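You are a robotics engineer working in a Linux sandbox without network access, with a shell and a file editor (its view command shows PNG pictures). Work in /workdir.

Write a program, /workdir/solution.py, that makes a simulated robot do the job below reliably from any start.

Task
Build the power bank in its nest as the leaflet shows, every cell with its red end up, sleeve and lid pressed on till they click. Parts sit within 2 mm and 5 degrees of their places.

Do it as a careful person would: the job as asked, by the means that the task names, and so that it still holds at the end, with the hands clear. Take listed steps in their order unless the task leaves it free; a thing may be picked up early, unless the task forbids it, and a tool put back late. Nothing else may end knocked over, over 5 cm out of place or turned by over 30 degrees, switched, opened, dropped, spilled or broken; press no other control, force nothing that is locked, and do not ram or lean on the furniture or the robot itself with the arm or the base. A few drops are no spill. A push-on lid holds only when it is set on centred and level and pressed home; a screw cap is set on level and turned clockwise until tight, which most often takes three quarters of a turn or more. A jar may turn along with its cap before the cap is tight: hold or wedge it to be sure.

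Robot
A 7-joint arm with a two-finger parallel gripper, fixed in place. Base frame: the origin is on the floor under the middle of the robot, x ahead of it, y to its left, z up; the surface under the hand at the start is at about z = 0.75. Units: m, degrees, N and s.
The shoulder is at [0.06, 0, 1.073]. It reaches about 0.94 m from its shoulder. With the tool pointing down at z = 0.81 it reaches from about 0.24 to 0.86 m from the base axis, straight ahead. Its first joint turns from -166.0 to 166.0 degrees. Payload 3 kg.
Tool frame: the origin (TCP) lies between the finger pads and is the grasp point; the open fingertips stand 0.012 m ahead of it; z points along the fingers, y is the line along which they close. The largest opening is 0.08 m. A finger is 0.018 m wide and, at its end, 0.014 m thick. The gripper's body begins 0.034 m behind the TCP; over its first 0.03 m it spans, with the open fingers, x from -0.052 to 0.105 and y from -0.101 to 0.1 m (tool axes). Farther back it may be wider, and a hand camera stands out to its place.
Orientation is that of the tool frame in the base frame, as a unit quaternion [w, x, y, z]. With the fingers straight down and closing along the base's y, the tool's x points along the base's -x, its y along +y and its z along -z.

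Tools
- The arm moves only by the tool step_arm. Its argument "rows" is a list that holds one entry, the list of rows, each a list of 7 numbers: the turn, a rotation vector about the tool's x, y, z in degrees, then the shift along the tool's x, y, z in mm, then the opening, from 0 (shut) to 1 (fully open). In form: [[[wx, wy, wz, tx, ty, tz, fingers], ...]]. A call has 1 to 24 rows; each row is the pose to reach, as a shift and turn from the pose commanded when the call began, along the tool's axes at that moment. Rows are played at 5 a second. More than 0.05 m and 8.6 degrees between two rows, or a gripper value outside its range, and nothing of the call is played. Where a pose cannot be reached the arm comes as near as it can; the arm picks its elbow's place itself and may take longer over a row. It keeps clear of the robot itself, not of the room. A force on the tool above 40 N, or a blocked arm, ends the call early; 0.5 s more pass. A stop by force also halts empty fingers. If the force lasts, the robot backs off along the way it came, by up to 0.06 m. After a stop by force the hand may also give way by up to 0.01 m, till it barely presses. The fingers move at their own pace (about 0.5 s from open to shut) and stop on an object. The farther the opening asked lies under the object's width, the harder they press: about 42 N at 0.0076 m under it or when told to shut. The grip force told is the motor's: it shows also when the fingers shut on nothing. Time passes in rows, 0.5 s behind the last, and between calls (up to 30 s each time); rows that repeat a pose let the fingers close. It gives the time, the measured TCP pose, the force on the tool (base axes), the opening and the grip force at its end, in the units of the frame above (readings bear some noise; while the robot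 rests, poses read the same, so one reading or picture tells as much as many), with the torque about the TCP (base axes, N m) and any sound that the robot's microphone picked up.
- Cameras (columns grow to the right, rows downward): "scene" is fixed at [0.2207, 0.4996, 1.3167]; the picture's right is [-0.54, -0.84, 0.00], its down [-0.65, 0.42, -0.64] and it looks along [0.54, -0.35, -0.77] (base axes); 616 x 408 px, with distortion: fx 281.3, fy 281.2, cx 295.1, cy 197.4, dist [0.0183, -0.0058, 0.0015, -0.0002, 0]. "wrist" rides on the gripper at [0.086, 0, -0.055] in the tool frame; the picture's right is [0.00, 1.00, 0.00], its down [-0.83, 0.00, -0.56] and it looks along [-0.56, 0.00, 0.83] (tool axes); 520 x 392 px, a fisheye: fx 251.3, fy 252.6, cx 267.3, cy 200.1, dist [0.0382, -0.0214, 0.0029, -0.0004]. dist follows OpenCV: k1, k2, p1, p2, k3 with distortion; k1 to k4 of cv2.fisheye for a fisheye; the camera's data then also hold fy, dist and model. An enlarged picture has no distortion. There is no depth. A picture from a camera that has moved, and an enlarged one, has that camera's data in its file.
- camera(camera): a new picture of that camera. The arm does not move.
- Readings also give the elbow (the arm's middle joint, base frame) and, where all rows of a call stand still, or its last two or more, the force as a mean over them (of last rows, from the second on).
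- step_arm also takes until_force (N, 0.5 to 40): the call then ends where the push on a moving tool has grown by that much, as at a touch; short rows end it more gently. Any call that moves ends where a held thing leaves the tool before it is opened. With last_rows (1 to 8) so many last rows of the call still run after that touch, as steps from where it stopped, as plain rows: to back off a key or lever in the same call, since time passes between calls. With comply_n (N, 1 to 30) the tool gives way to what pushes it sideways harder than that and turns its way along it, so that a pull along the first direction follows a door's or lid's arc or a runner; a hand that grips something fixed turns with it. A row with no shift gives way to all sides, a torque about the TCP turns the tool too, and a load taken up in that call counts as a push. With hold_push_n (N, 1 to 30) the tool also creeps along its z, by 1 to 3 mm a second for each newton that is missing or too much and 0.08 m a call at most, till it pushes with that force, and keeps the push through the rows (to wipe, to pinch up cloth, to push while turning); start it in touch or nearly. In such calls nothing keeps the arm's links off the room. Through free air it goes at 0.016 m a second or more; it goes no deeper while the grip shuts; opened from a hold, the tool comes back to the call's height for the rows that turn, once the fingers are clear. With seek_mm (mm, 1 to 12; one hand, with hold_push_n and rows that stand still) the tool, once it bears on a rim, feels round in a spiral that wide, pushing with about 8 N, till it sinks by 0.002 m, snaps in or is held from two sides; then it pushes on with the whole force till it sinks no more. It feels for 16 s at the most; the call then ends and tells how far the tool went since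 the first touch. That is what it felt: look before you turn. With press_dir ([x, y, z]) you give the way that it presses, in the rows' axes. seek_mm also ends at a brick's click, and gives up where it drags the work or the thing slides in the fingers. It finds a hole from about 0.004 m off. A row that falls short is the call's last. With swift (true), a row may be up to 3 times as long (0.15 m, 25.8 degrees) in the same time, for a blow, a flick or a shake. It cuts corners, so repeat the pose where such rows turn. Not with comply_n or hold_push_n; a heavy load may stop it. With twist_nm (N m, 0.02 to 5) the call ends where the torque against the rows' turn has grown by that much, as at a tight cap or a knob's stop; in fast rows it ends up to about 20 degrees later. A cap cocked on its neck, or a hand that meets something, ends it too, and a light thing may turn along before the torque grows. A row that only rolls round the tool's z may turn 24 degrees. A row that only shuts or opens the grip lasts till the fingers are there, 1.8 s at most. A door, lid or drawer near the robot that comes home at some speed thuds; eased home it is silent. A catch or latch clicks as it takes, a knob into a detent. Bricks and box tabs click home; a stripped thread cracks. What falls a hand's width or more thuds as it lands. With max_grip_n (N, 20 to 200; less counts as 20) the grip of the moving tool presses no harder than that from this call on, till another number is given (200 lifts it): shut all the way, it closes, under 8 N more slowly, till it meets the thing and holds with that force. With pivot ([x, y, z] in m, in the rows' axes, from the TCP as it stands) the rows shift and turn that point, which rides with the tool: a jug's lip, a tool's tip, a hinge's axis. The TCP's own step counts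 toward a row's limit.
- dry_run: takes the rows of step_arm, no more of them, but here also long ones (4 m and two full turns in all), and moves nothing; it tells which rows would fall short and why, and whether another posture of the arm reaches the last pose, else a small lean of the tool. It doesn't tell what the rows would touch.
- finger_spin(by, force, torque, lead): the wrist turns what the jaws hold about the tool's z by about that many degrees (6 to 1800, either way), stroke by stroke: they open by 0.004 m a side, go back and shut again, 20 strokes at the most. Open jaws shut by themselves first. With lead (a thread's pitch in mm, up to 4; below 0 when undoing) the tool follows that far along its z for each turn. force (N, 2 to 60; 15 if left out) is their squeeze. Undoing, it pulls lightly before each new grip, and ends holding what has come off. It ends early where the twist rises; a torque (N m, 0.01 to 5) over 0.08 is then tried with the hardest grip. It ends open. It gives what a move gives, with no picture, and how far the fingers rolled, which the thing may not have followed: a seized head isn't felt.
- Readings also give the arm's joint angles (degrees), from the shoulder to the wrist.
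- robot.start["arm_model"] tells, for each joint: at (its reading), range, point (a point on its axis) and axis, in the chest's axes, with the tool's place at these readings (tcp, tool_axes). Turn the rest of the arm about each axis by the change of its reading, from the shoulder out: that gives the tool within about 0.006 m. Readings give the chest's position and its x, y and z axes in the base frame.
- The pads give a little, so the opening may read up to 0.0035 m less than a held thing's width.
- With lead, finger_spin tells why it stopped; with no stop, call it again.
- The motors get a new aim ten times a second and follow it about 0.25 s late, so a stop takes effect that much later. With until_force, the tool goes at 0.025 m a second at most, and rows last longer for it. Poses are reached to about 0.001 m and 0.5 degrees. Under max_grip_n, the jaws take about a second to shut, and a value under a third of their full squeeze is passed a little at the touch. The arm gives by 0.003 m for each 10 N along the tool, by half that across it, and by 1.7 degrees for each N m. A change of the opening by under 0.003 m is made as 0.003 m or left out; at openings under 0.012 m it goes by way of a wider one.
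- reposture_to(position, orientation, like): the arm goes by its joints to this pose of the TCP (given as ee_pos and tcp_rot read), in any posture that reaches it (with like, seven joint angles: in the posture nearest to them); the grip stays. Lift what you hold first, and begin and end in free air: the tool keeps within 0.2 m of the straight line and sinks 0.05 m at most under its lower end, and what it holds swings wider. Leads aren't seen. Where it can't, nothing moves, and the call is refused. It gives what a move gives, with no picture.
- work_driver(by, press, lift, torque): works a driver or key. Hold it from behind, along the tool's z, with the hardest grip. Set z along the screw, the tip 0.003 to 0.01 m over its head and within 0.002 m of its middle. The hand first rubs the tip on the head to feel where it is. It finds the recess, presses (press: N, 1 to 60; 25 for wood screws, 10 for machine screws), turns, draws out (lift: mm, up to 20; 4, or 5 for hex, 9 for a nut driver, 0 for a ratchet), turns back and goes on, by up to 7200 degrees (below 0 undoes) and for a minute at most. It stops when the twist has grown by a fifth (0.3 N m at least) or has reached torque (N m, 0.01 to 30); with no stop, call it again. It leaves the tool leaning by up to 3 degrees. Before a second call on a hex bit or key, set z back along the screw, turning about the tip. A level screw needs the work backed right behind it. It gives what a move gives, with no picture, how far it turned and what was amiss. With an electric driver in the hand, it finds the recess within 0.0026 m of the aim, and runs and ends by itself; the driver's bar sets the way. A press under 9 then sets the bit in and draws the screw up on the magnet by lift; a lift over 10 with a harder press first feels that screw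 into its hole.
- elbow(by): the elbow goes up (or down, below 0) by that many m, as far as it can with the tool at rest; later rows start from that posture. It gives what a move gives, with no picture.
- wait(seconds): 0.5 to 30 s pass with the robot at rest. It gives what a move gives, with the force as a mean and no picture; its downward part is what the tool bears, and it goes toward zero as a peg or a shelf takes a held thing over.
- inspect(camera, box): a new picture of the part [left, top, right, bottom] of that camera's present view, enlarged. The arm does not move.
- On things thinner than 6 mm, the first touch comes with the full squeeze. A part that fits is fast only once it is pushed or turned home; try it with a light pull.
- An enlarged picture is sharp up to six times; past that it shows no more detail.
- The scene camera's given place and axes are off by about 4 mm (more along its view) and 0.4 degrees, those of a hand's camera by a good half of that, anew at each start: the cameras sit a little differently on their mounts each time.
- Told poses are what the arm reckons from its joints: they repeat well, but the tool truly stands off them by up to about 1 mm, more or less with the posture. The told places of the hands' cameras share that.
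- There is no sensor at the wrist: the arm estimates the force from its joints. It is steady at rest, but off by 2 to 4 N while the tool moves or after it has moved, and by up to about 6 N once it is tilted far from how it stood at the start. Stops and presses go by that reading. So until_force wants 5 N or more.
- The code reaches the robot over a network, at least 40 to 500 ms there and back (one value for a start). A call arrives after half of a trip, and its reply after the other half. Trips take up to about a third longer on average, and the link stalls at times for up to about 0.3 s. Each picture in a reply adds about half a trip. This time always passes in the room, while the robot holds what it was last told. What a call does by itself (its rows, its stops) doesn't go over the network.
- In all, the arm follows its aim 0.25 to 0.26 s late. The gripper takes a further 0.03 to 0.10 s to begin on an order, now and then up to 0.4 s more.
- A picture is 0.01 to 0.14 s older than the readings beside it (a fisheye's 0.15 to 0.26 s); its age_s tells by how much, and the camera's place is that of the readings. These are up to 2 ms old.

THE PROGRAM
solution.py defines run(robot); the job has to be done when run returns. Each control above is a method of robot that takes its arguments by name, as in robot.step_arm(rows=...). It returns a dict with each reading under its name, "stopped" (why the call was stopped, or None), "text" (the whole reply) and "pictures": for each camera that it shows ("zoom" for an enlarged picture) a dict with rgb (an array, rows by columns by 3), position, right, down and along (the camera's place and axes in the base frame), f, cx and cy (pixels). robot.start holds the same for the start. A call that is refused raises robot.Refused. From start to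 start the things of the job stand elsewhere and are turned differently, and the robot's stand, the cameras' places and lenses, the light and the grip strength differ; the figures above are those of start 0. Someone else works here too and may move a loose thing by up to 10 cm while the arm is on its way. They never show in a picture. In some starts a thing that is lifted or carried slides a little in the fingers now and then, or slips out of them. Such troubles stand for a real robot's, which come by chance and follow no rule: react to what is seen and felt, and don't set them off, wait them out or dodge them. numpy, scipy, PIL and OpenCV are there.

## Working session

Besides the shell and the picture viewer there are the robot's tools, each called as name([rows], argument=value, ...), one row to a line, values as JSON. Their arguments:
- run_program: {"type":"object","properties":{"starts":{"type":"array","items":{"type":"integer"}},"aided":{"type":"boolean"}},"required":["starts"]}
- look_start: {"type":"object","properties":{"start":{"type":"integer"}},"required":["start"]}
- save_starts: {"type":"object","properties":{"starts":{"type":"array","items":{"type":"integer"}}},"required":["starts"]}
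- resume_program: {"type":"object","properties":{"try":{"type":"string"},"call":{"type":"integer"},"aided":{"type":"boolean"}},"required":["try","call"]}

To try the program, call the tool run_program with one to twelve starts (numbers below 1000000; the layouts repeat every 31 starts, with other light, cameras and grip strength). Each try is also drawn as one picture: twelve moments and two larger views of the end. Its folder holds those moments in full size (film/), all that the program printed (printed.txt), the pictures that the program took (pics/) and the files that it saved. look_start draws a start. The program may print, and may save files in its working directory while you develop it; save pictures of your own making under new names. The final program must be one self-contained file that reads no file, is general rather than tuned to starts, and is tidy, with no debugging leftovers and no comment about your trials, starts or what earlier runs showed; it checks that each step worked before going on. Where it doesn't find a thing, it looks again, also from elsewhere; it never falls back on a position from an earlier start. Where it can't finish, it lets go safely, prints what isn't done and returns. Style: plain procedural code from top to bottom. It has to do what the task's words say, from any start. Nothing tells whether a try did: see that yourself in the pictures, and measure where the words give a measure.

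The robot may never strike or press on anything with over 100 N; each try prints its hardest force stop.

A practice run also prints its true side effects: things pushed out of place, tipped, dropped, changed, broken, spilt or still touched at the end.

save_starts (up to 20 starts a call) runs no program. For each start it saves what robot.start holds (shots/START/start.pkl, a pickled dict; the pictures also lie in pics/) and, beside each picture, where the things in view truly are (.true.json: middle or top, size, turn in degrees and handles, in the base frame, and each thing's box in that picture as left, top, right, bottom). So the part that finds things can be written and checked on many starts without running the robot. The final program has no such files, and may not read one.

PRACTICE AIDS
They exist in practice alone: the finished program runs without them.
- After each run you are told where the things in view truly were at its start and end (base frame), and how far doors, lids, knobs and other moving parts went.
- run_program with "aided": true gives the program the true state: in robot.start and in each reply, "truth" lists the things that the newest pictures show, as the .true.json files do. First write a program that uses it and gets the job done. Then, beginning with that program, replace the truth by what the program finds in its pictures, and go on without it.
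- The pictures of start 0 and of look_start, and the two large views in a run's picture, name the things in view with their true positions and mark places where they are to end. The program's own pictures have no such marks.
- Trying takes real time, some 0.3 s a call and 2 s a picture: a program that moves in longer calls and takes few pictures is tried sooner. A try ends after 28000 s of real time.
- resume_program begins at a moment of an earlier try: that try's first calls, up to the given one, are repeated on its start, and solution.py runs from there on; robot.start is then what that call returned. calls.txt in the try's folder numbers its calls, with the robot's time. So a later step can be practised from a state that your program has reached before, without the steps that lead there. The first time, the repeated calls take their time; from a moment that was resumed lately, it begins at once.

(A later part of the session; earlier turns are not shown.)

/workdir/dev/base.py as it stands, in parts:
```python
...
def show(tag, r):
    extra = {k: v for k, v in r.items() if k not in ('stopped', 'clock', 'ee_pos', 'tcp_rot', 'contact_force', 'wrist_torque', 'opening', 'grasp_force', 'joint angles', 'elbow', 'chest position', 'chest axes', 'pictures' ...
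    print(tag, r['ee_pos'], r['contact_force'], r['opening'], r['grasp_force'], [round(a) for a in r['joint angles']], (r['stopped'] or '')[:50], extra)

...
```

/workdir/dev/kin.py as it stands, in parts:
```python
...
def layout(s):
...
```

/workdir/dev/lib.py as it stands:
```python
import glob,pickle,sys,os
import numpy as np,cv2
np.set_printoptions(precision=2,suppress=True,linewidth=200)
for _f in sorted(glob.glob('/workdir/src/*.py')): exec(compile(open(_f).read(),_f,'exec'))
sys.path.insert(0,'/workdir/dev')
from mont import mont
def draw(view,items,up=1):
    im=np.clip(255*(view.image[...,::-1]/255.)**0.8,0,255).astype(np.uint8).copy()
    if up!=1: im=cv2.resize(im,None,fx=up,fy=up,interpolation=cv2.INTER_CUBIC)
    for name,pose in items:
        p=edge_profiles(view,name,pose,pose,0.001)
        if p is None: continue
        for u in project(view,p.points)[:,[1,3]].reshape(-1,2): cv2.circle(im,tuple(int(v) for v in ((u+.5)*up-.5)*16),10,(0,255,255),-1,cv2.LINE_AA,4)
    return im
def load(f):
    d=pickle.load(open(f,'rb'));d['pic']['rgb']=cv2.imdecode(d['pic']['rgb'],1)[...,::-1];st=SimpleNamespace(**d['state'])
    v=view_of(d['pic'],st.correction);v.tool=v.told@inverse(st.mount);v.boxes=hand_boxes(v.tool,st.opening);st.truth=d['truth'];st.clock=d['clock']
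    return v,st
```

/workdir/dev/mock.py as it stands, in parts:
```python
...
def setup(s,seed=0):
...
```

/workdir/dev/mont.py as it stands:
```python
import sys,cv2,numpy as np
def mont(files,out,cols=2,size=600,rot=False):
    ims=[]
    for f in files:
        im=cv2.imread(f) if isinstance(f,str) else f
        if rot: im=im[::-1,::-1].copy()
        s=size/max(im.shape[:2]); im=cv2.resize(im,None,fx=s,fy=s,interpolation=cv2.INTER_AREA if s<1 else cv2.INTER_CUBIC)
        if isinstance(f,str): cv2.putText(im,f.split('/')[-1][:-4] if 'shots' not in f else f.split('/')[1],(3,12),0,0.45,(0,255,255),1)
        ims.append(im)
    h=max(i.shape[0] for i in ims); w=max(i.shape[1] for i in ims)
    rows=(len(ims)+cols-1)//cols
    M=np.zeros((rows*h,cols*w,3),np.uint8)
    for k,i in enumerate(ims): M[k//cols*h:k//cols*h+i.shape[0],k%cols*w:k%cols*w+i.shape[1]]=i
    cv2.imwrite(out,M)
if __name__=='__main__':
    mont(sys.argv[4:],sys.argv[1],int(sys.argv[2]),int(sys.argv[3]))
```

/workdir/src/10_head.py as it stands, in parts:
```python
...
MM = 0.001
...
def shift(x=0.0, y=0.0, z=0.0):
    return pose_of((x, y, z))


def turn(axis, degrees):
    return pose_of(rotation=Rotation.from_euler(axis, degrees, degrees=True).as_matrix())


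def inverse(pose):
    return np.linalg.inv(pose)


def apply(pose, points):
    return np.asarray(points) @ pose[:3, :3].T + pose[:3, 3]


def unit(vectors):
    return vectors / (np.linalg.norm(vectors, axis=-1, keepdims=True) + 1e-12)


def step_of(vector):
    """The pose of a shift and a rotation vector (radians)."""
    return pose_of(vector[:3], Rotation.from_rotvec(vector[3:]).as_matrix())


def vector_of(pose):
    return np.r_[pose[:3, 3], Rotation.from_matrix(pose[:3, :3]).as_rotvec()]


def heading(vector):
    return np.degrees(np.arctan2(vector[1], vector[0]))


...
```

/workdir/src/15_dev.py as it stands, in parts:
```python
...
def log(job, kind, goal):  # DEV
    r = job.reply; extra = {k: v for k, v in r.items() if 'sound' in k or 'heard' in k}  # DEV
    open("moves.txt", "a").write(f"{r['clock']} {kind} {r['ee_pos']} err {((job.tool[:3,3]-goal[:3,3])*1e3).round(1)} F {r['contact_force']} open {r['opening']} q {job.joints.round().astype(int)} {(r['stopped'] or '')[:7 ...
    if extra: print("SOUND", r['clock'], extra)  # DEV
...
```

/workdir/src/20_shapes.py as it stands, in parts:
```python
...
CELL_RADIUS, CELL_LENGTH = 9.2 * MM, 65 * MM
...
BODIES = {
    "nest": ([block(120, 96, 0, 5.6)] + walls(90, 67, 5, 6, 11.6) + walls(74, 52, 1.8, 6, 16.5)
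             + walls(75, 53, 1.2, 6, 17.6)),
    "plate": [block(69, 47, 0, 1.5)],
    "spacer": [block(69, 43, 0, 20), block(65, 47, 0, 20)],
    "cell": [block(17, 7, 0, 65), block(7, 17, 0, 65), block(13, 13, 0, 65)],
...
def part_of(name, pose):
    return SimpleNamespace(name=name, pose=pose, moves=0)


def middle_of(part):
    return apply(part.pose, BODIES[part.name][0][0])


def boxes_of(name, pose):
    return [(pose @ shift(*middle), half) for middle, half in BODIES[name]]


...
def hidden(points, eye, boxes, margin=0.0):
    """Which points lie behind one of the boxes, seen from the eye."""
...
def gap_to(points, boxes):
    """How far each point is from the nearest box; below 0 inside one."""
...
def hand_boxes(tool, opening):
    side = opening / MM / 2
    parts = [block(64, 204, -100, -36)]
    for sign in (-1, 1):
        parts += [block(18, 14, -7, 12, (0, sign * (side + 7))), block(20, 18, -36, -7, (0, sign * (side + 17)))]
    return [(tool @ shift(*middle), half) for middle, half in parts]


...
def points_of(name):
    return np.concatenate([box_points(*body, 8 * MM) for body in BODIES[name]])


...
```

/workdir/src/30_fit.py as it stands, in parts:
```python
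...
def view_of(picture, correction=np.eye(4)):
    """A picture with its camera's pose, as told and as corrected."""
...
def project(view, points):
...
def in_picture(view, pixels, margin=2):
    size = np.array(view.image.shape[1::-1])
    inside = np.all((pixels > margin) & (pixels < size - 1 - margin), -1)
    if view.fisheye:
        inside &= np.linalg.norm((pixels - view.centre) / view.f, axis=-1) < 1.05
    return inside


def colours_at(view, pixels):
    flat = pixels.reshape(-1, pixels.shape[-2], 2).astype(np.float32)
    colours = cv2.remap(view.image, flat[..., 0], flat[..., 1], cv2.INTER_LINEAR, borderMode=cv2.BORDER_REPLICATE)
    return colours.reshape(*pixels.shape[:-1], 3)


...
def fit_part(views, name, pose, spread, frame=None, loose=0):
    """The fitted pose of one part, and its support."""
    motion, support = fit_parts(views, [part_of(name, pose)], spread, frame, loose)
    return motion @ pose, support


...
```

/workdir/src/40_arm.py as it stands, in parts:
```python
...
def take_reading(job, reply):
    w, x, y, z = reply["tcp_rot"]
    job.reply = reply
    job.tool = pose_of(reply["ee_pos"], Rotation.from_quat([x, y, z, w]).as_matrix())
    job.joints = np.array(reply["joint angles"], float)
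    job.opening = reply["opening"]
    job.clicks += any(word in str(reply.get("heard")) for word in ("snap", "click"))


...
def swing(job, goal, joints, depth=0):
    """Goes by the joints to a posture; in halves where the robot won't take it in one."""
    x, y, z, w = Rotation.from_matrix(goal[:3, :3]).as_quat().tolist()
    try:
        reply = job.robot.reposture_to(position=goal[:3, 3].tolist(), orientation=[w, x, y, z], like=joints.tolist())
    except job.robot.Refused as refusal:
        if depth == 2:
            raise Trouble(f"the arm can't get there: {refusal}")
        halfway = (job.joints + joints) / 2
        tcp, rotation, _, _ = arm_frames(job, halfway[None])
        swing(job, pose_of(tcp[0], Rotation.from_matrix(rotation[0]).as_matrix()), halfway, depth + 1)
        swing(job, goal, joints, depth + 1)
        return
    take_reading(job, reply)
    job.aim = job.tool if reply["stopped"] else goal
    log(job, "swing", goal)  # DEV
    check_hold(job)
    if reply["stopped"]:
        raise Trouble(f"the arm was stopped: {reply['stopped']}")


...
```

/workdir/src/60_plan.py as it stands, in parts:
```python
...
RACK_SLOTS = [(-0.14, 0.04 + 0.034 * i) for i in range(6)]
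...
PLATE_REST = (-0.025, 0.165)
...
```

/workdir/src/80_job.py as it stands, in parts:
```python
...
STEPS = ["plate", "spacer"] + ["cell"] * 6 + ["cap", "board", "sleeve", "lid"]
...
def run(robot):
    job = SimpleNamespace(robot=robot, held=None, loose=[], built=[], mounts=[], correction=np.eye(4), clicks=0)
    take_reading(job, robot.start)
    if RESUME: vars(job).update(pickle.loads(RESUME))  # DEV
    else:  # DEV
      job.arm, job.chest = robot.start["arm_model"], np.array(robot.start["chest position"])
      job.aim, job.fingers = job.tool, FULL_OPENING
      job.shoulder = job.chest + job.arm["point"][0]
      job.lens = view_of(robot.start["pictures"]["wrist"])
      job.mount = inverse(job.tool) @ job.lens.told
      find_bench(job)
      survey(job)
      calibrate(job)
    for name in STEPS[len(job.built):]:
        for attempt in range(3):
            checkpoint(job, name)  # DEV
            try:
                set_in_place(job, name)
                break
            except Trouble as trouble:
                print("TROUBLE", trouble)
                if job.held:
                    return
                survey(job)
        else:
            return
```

```bash
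cd /workdir; ps aux | grep mock.py | grep -v grep | wc -l; cat dev/mock.txt dev/mock2.txt | cut -c1-8 | tr '\n' ' '; cp src/55_find.py dev/55_find_truth.py; cat > src/55_find.py <<'E'
# ---------------------------------------------------------------- finding things

ON_ITS_FACE = turn("z", 90) @ turn("x", 90)
ON_ITS_SIDE = ON_ITS_FACE @ turn("z", 90)
# The ways a part may rest: its attitude, the height of what it rests on, and the length, width
# and height of the face that it then shows from above, in mm.
RESTS = {"plate": [(np.eye(4), 11, 69, 47, 1.5), (np.eye(4), 0, 69, 47, 1.5)],
         "spacer": [(np.eye(4), 0, 69, 47, 20)],
         "cell": [(ON_ITS_FACE, 3.8, 65, 18.4, 9.2), (ON_ITS_FACE, 0, 65, 18.4, 9.2)],
         "cap": [(np.eye(4), 0, 69, 47, 12)],
         "board": [(np.eye(4), 0, 56, 36, 1.2)],
         "sleeve": [(ON_ITS_FACE, 0, 72, 73, 53), (np.eye(4), 0, 75, 53, 72), (ON_ITS_SIDE, 0, 72, 51, 75)],
         "lid": [(np.eye(4), 0, 75, 53, 11)]}


def resting_pose(name, attitude):
    """The pose of a part that rests in this attitude on the origin."""
    points = apply(attitude, points_of(name))
    low, high = points.min(0), points.max(0)
    return shift(*-(low + high)[:2] / 2, -(low[2] if name != "cell" else -CELL_RADIUS)) @ attitude


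def laid_flat(view, frame, xs, ys):
    """The picture's colours on a grid in the frame's plane, and where they show."""
    points = apply(frame, np.stack([*np.meshgrid(xs, ys), np.zeros((len(ys), len(xs)))], -1))
    pixels = project(view, points)
    blocked = hidden(points.reshape(-1, 3), view.pose[:3, 3], view.boxes, 3 * MM).reshape(len(ys), len(xs))
    return colours_at(view, pixels), in_picture(view, pixels) & ~blocked


def tint(name, colours, white):
    """How much colours look like those of a part, from 0 to 1; glare makes them pale."""
    red, green, blue = np.moveaxis(np.log((colours + 8) / (white + 8)), -1, 0)
    dark = -(red + green + blue) / 3
    if name == "plate":
        likeness = np.minimum(green - red, green - blue + 0.08) / 0.12
    elif name == "cap":
        likeness = np.minimum(red - green + np.minimum(blue - green, 0), red - blue) / 0.22
    elif name == "cell":
        likeness = np.minimum(red - green + 0.05, blue - green) / 0.2
    elif name == "spacer":
        likeness = np.minimum((dark - 0.2) / 0.5, 2 - np.abs(blue - red) / 0.2)
    elif name == "sleeve":
        likeness = np.minimum(2 - (np.abs(red - green) + np.abs(blue - green)) / 0.12, (1.4 - dark) / 0.5)
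    else:
        likeness = np.minimum(np.minimum(blue - green, blue - red) / 0.1, (dark + 0.1) / 0.2)
    return np.clip(likeness, 0, 1).astype(np.float32)


def stencil(rectangles, angle, grid):
    """A filter that averages over some rectangles (x, y, length, width), turned by an angle."""
    reach = int(max(np.hypot(abs(x) + length / 2, abs(y) + width / 2) for x, y, length, width in rectangles) / grid) + 2
    line = np.arange(-reach, reach + 1) * grid
    spots = np.stack(np.meshgrid(line, line), -1) @ turn("z", angle)[:2, :2]
    cover = sum(np.prod(np.clip((np.array([length, width]) / 2 - np.abs(spots - [x, y])) / grid + 0.5, 0, 1), -1)
                for x, y, length, width in rectangles)
    return (cover / cover.sum()).astype(np.float32)


def averaged(image, rectangles, angle, grid):
    return cv2.filter2D(image, -1, stencil(rectangles, angle, grid), borderType=cv2.BORDER_CONSTANT)


def bench_in(job, views):
    """Where the row of cells and the plate beside it put the bench frame, and how clearly they show."""
    grid = 4 * MM
    xs, ys = np.arange(0.15, 1.1, grid), np.arange(-0.9, 0.9, grid)
    purple, green, count = 0, 0, 1e-3
    for view in views:
        colours, shown = laid_flat(view, shift(z=job.bench[2, 3] + 15 * MM), xs, ys)
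        bright = view.image[view.image.min(2) > np.percentile(view.image.min(2), 70)]
        white = np.median(bright, 0)
        purple, green = purple + shown * tint("cell", colours, white), green + shown * tint("plate", colours, white)
        count = count + shown.astype(np.float32)
    purple, green = purple / count, green / count
    middle = np.mean(RACK_SLOTS, 0)
    cells = [(0, y - middle[1], 45 * MM, 14 * MM) for _, y in RACK_SLOTS]
    gaps = [(0, 0.034 * i, 45 * MM, 8 * MM) for i in range(-3, 4)]
    best = (0.0, job.bench)
    for angle in range(-90, 91, 3):
        score = (averaged(purple, cells, angle, grid) - averaged(purple, gaps, angle, grid)
                 + 0.25 * averaged(green, [(*(PLATE_REST - middle), 40 * MM, 60 * MM)], angle, grid))
        row, column = np.unravel_index(score.argmax(), score.shape)
        if score[row, column] > best[0]:
            best = score[row, column], shift(xs[column], ys[row], job.bench[2, 3]) @ turn("z", angle) @ shift(*-middle)
    return best


def rectangles_in(job, views, name, face, area, count):
    """The likeliest places on the bench of a level face (length, width, height) with a part's colour."""
    grid, (length, width, height) = 2 * MM, face
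    xs, ys = (np.arange(low - 0.05, high + 0.05, grid) for low, high in area)
    slopes, colour, seen = [], 0, 1e-3
    for view in views:
        colours, shown = laid_flat(view, job.bench @ shift(z=height), xs, ys)
        soft = cv2.GaussianBlur(np.sqrt(colours + 8), (0, 0), 0.8)
        gx, gy = (cv2.Sobel(soft, -1, *order, scale=1 / 8) for order in ((1, 0), (0, 1)))
        slopes.append([np.sum(a * b, -1) * shown for a, b in ((gx, gx), (gx, gy), (gy, gy))])
        colour, seen = np.maximum(colour, shown * tint(name, colours, view.white)), seen + shown.astype(np.float32)

    def edges_across(angle):
        c, s = np.cos(np.radians(angle)), np.sin(np.radians(angle))
        total = 0
        for xx, xy, yy in slopes:
            across = c * c * xx + 2 * c * s * xy + s * s * yy
            strength = np.sqrt(np.maximum(0, 3 * across - 2 * (xx + yy)))
            total = total + strength / (strength + 0.25)
        return (total / np.maximum(seen, 1)).astype(np.float32)

    angles, scores = np.arange(0, 180, 6), []
    edges = [edges_across(angle) for angle in angles]
    for i, angle in enumerate(angles):
        ends = averaged(edges[i], [(side * length / 2, 0, 3 * MM, 0.9 * width) for side in (-1, 1)], angle, grid)
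        sides = averaged(edges[i - 15], [(0, side * width / 2, 0.9 * length, 3 * MM) for side in (-1, 1)], angle, grid)
        inside = averaged(colour, [(0, 0, length - 6 * MM, width - 6 * MM)], angle, grid)
        scores.append(np.sqrt(np.maximum(ends * sides, 0)) * (0.3 + inside))
    score, which = np.max(scores, 0)[25:-25, 25:-25], np.argmax(scores, 0)[25:-25, 25:-25]
    x, y = np.meshgrid(xs[25:-25], ys[25:-25])
    if name != "nest":
        score[(np.abs(x) < 0.04) & (np.abs(y) < 0.05)] = 0
    found = []
    while len(found) < count and score.max() > 0.08:
        at = np.unravel_index(score.argmax(), score.shape)
        found.append(job.bench @ shift(x[at], y[at]) @ turn("z", angles[which[at]]))
        score[np.hypot(x - x[at], y - y[at]) < 0.4 * width + 5 * MM] = 0
    return found


def colour_match(views, name, pose):
    """How much the top of a part has its colour, in the picture where it shows best."""
    points = apply(pose, points_of(name))
    middle = apply(pose, BODIES[name][0][0])
    points = middle + (points[points[:, 2] >= middle[2]] - middle) * [0.8, 0.8, 1]
    matches = [0.0]
    for view in views:
        pixels = project(view, points)
        shown = in_picture(view, pixels) & ~hidden(points, view.pose[:3, 3], view.boxes)
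        if shown.mean() > 0.5:
            matches.append(tint(name, colours_at(view, pixels)[shown], view.white).mean())
    return max(matches)


def weighed(views, name, pose, spread):
    """Fits a part in each picture by itself. Gives the part with the mean of the better fits and a score."""
    fits = [fit_part([view], name, pose, spread) for view in views
            if in_picture(view, project(view, pose[:3, 3])) and not hidden(pose[None, :3, 3], view.pose[:3, 3], view.boxes)[0]]
    fits = sorted(fits, key=lambda fit: -fit[1])[:2] or [(pose, 0.0)]
    good = [vector_of(inverse(pose) @ fitted) for fitted, support in fits if support >= fits[0][1] - 0.1]
    part = part_of(name, pose @ step_of(np.mean(good, 0)))
    part.score = np.mean([support for _, support in fits]) * min(1, 0.45 + colour_match(views, name, part.pose))
    return part


def red_end_up(views, pose):
    """The pose of a cell, end for end if need be, so that its z points to the red end."""
    redness = 0
    for view in views:
        points = apply(pose, [[0, 0, z * MM] for z in (2, 4, 6, 59, 61, 63)])
        points = points + CELL_RADIUS * unit(np.cross(pose[:3, 2], np.cross(view.pose[:3, 3] - points, pose[:3, 2])))
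        pixels = project(view, points)
        if in_picture(view, pixels).all() and not hidden(points, view.pose[:3, 3], view.boxes).any():
            red, _, blue = np.log(colours_at(view, pixels) + 8).T
            redness += (red - blue) @ [-1, -1, -1, 1, 1, 1]
    return pose if redness > 0 else pose @ shift(z=CELL_LENGTH) @ turn("y", 180)


def parts_in(job, views, names):
    """Finds the loose parts of these names in pictures of the bench."""
    candidates = []
    for name in set(names):
        for attitude, base, length, width, height in RESTS[name]:
            face, count = np.array([length, width, base + height]) * MM, names.count(name) + 2
            for place in rectangles_in(job, views, name, face, ((-0.22, 0.19), (-0.39, 0.44)), count):
                for way in (0, 90) if abs(length - width) < 5 else (0,):
                    pose = place @ turn("z", way) @ shift(z=base * MM) @ resting_pose(name, attitude)
                    candidates.append(weighed(views, name, pose, [3.5, 3.5, 0.7, 0, 0, 4]))
    parts = []
    for part in sorted(candidates, key=lambda part: -part.score):
        wanted = names.count(part.name) > sum(other.name == part.name for other in parts)
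        taken = [box for other in parts for box in boxes_of(other.name, other.pose)]
        core = (apply(part.pose, points_of(part.name)) - middle_of(part)) * 0.7 + middle_of(part)
        if wanted and part.score > 0.45 and gap_to(core, taken).min() > 0:
            if part.name == "cell":
                part.pose = red_end_up(views, part.pose)
            parts.append(part)
    job.candidates = candidates  # DEV
    return parts


def with_white(job, view):
    """Notes the colour of the bare bench in a view."""
    colours, shown = laid_flat(view, job.bench, np.arange(-0.2, 0.18, 0.01), np.arange(-0.25, 0.25, 0.01))
    view.white = np.median(colours[shown], 0) if shown.any() else np.full(3, 180, np.float32)
    return view


E
cd dev; cat > t8.py <<'E'
import os
os.environ['OMP_NUM_THREADS']='1';os.environ['OPENBLAS_NUM_THREADS']='1'
from lib import *
import time
from mock import setup
cv2.setNumThreads(1)
for s in map(int,sys.argv[2:]):
    job=setup(s);st=pickle.load(open(f'/workdir/shots/{s}/start.pkl','rb'));t=time.time()
    w=view_of(st['pictures']['wrist']);w.boxes=hand_boxes(job.tool,.08);sc=view_of(st['pictures']['scene'])
    if sys.argv[1]=='b':
        B=job.bench;job.bench=shift(z=.75);o=''
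        for vs in ([w,sc],[w]):
            q,b=bench_in(job,vs);d=inverse(B)@b;o+=f' | {q:.2f} {(d[:2,3]*1e3).round()} {heading(d[:3,0]):.0f}'
        print(s,o,f'{time.time()-t:.0f}s',flush=True)
    else:
        vs=[with_white(job,v) for v in (w,)];P=parts_in(job,vs,STEPS);o=''
        for p in job.loose:
            c=[q for q in P if q.name==p.name];
            q=min(c,key=lambda q:np.linalg.norm(middle_of(q)-middle_of(p)),default=None)
            e=np.linalg.norm(middle_of(q)-middle_of(p))*1e3 if q else -1
            o+=f' {p.name[:3]}:{e:.0f}/{q.score if q else 0:.2f}' if p.name!='cell' or not 0<e<8 else ''
        print(s,o,f'{time.time()-t:.0f}s',flush=True)
E
python t8.py b $(seq 0 15) > d1.txt & python t8.py b $(seq 16 30) > d2.txt; wait; paste d1.txt d2.txt
```

```text
2
1 35s pl 3 53s pl 6 43s pl 7 45s pl 9 40s pl 11 46s p 12 44s p 16 44s p 17 48s p 18 45s p 19 43s p 20 45s p 21 51s p 26 44s p 0  | 0.76 [9. 8.] 0 | 0.69 [9. 4.] 0 4s	16  | 0.63 [-1.  0.] 0 | 0.72 [-1.  0.] 0 4s
1  | 0.81 [-1. -2.] 0 | 1.06 [-1. -2.] 0 4s	17  | 0.69 [-1. -2.] 0 | 1.14 [-1. -2.] 0 4s
2  | 0.56 [  3. -10.] 0 | 0.72 [  3. -18.] 0 4s	18  | 0.77 [-1.  4.] 0 | 0.46 [19.  7.] 6 4s
3  | 1.01 [-3.  0.] 0 | 1.14 [-3. -4.] 0 4s	19  | 0.46 [-1. 12.] 0 | 0.60 [ -1. -20.] 0 4s
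4  | 0.89 [3. 2.] 0 | 0.72 [-9.  2.] 0 4s	20  | 0.81 [-7.  2.] 0 | 0.70 [-3. -2.] 0 4s
5  | 0.61 [-3.  0.] 0 | 0.86 [-3.  0.] 0 4s	21  | 0.75 [-9.  2.] 0 | 1.10 [-5.  2.] 0 4s
6  | 0.90 [-1. -4.] 0 | 0.50 [34. -8.] 12 4s	22  | 0.91 [-3. -2.] 0 | 0.72 [ 5. -2.] 0 4s
7  | 0.25 [-577. -695.] -54 | 0.29 [-271. -528.] -99 4s	23  | 0.79 [-3. -0.] 0 | 0.61 [ 5. -4.] 0 4s
8  | 0.82 [ 5. -2.] 0 | 0.45 [ 1. -2.] 0 4s	24  | 0.64 [-1. -2.] 0 | 0.86 [ 3. -2.] 0 4s
9  | 0.54 [ 5. -2.] 0 | 0.73 [-3. -2.] 0 4s	25  | 0.74 [-3.  5.] -0 | 0.82 [-0.  2.] -0 4s
10  | 0.55 [-3.  0.] 0 | 0.76 [9. 0.] 0 4s	26  | 0.84 [-5. -4.] 0 | 1.08 [-1.  0.] 0 4s
11  | 0.74 [-9. -6.] 0 | 1.11 [-5. -2.] 0 4s	27  | 1.11 [ 1. -2.] 0 | 1.10 [-3. -2.] 0 4s
12  | 0.61 [-9. -2.] 0 | 0.81 [-5. -2.] 0 4s	28  | 0.86 [3. 0.] 0 | 0.49 [17.  7.] 3 4s
13  | 0.69 [7. 5.] 3 | 1.17 [ 1. -2.] 0 4s	29  | 0.54 [13.  7.] 3 | 0.73 [-1.  0.] 0 4s
14  | 0.88 [3. 4.] 0 | 0.84 [7. 0.] 0 4s	30  | 0.82 [3. 2.] 0 | 0.64 [1. 5.] 3 4s
15  | 0.73 [-1.  0.] 0 | 0.83 [5. 3.] 3 3s	
```

```bash
cd /workdir/dev; python - <<'E'
from kin import *
print([(s,layout(s)['nest'][:2].round(2).tolist(),layout(s)['yaw']) for s in range(31)])
E
python mont.py ../pics/a.png 2 640 ../shots/7/pics/000_scene.png ../shots/7/pics/000_wrist.png; python t8.py p 0 1 2 3 4 5
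```

```text
[(0, [0.66, 0.34], 0.0), (1, [0.72, 0.29], 0.0), (2, [0.72, 0.19], 0.0), (3, [0.66, 0.34], 0.0), (4, [0.72, 0.19], 0.0), (5, [0.76, 0.24], 0.0), (6, [0.62, 0.34], 0.0), (7, [0.23, 0.57], 45.0), (8, [0.76, 0.19], 0.0), (9, [0.66, 0.19], 0.0), (10, [0.66, 0.34], 0.0), (11, [0.72, 0.29], 0.0), (12, [0.72, 0.29], 0.0), (13, [0.66, 0.19], 0.0), (14, [0.72, 0.24], 0.0), (15, [0.72, 0.24], 0.0), (16, [0.72, 0.24], 0.0), (17, [0.62, 0.29], 0.0), (18, [0.72, 0.24], 0.0), (19, [0.72, 0.24], 0.0), (20, [0.66, 0.29], 0.0), (21, [0.62, 0.18], 0.0), (22, [0.66, 0.39], 0.0), (23, [0.66, 0.34], 0.0), (24, [0.72, 0.19], 0.0), (25, [0.8, 0.14], 45.0), (26, [0.62, 0.24], 0.0), (27, [0.66, 0.18], 0.0), (28, [0.72, 0.24], 0.0), (29, [0.72, 0.24], 0.0), (30, [0.72, 0.29], 0.0)]
0  spa:12/0.63 cap:7/0.64 boa:-1/0.00 sle:191/0.47 lid:1/0.83 pla:11/0.96 cel:10/0.62 cel:12/0.68 15s
1  spa:7/0.55 cap:5/0.48 boa:-1/0.00 sle:2/0.67 lid:2/0.86 pla:17/0.84 15s
2  spa:285/0.49 cap:-1/0.00 boa:373/0.80 sle:9/0.83 lid:3/0.97 pla:27/0.72 cel:12/0.71 cel:36/0.90 15s
3  spa:8/0.61 cap:-1/0.00 boa:4/0.88 sle:89/0.48 lid:5/1.00 pla:8/0.80 17s
4  spa:14/0.63 cap:-1/0.00 boa:-1/0.00 sle:465/0.60 lid:4/0.79 pla:17/0.70 15s
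5  spa:5/0.74 cap:-1/0.00 boa:3/0.80 sle:3/0.84 lid:4/1.00 pla:19/0.96 16s
```

View /workdir/pics/a.png

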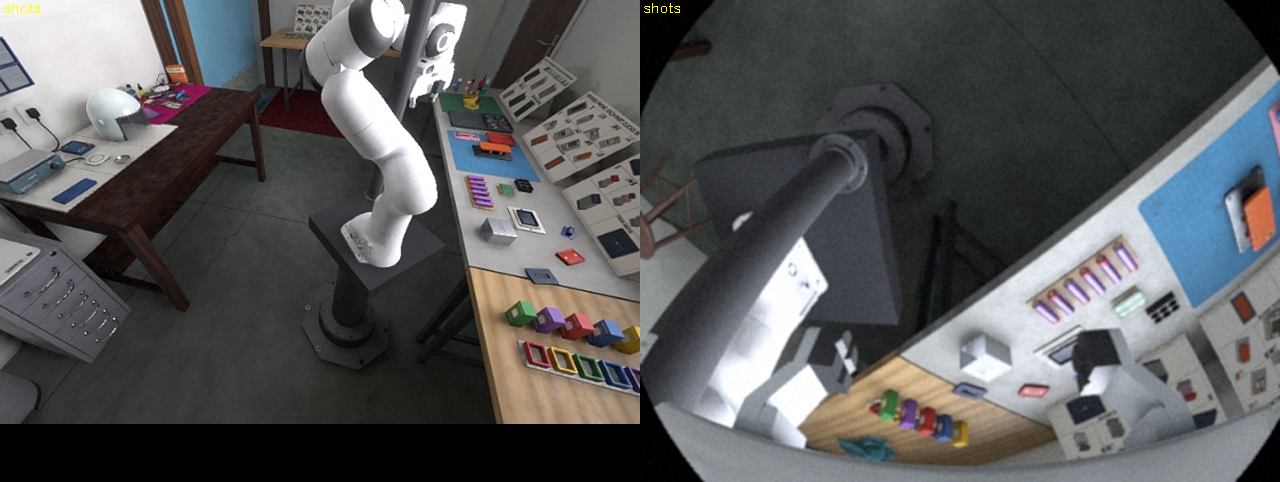

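```bash
cd /workdir/dev; python - <<'E'
from lib import *
ims=[]
for s in (7,25,1,2,3,4,5,6,8,9,10,21):
    st=pickle.load(open(f'/workdir/shots/{s}/start.pkl','rb'));im=st['pictures']['scene']['rgb'][...,::-1].copy();cv2.putText(im,str(s),(5,40),0,1.2,(0,255,0),3);ims.append(im)
    print(s,np.round(st['pictures']['scene']['position'],2),st['ee_pos'],st['joint angles'],st['chest position'])
mont(ims,'/workdir/pics/a.png',3,500)
E
```

```text
7 [ 0.4  -0.5   1.48] [-0.209, 0.3535, 1.0876] [55.9, -42.9, 60.5, 133.5, 37.8, 74.8, 96.7] [-0.0001, -0.0001, 1.073]
25 [ 0.22 -0.65  1.32] [0.4458, -0.0099, 1.0494] [-0.6, -27.2, -0.8, 149.5, -0.4, 57.6, -1.1] [0.0001, 0.0, 1.0729]
1 [ 0.05 -0.5   1.48] [0.4359, 0.2927, 1.0578] [37.6, -11.2, 0.2, 133.3, 0.1, 58.0, 37.9] [-0.0, 0.0, 1.0729]
2 [0.05 0.65 1.32] [0.36, -0.142, 1.0321] [-24.5, -37.0, -0.8, 159.4, -0.6, 57.6, -24.9] [-0.0, -0.0001, 1.0732]
3 [0.4  0.65 1.32] [0.3917, 0.3999, 1.0629] [49.6, -4.2, 0.7, 124.8, 0.2, 59.4, 50.2] [-0.0001, -0.0001, 1.0732]
4 [0.4  0.65 1.32] [0.2676, 0.3847, 1.0561] [61.4, -18.0, 0.3, 140.4, 0.1, 57.6, 61.5] [-0.0001, 0.0, 1.0731]
5 [ 0.05 -0.65  1.48] [0.5108, 0.0714, 1.0143] [8.2, -11.4, 0.8, 140.4, 0.1, 51.0, 8.8] [-0.0001, -0.0001, 1.0731]
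6 [0.4  0.5  1.32] [0.4743, 0.003, 1.0578] [0.2, -22.3, 0.2, 144.1, 0.1, 58.3, 0.3] [-0.0, -0.0001, 1.073]
8 [ 0.05 -0.65  1.32] [0.442, 0.1734, 1.0091] [23.9, -17.5, 0.5, 147.4, -0.1, 50.0, 24.1] [-0.0001, -0.0, 1.073]
9 [ 0.05 -0.5   1.32] [0.238, 0.3061, 1.0222] [59.2, -31.4, 0.6, 157.0, 0.4, 54.3, 59.5] [0.0001, 0.0, 1.073]
10 [ 0.22 -0.5   1.32] [0.4682, 0.1267, 1.0449] [16.7, -19.0, 0.6, 143.1, 0.2, 55.9, 17.1] [0.0, 0.0002, 1.0732]
21 [ 0.05 -0.5   1.32] [0.4878, 0.0868, 1.0311] [11.2, -16.3, 0.2, 142.5, 0.2, 53.9, 11.4] [-0.0001, 0.0001, 1.073]
```

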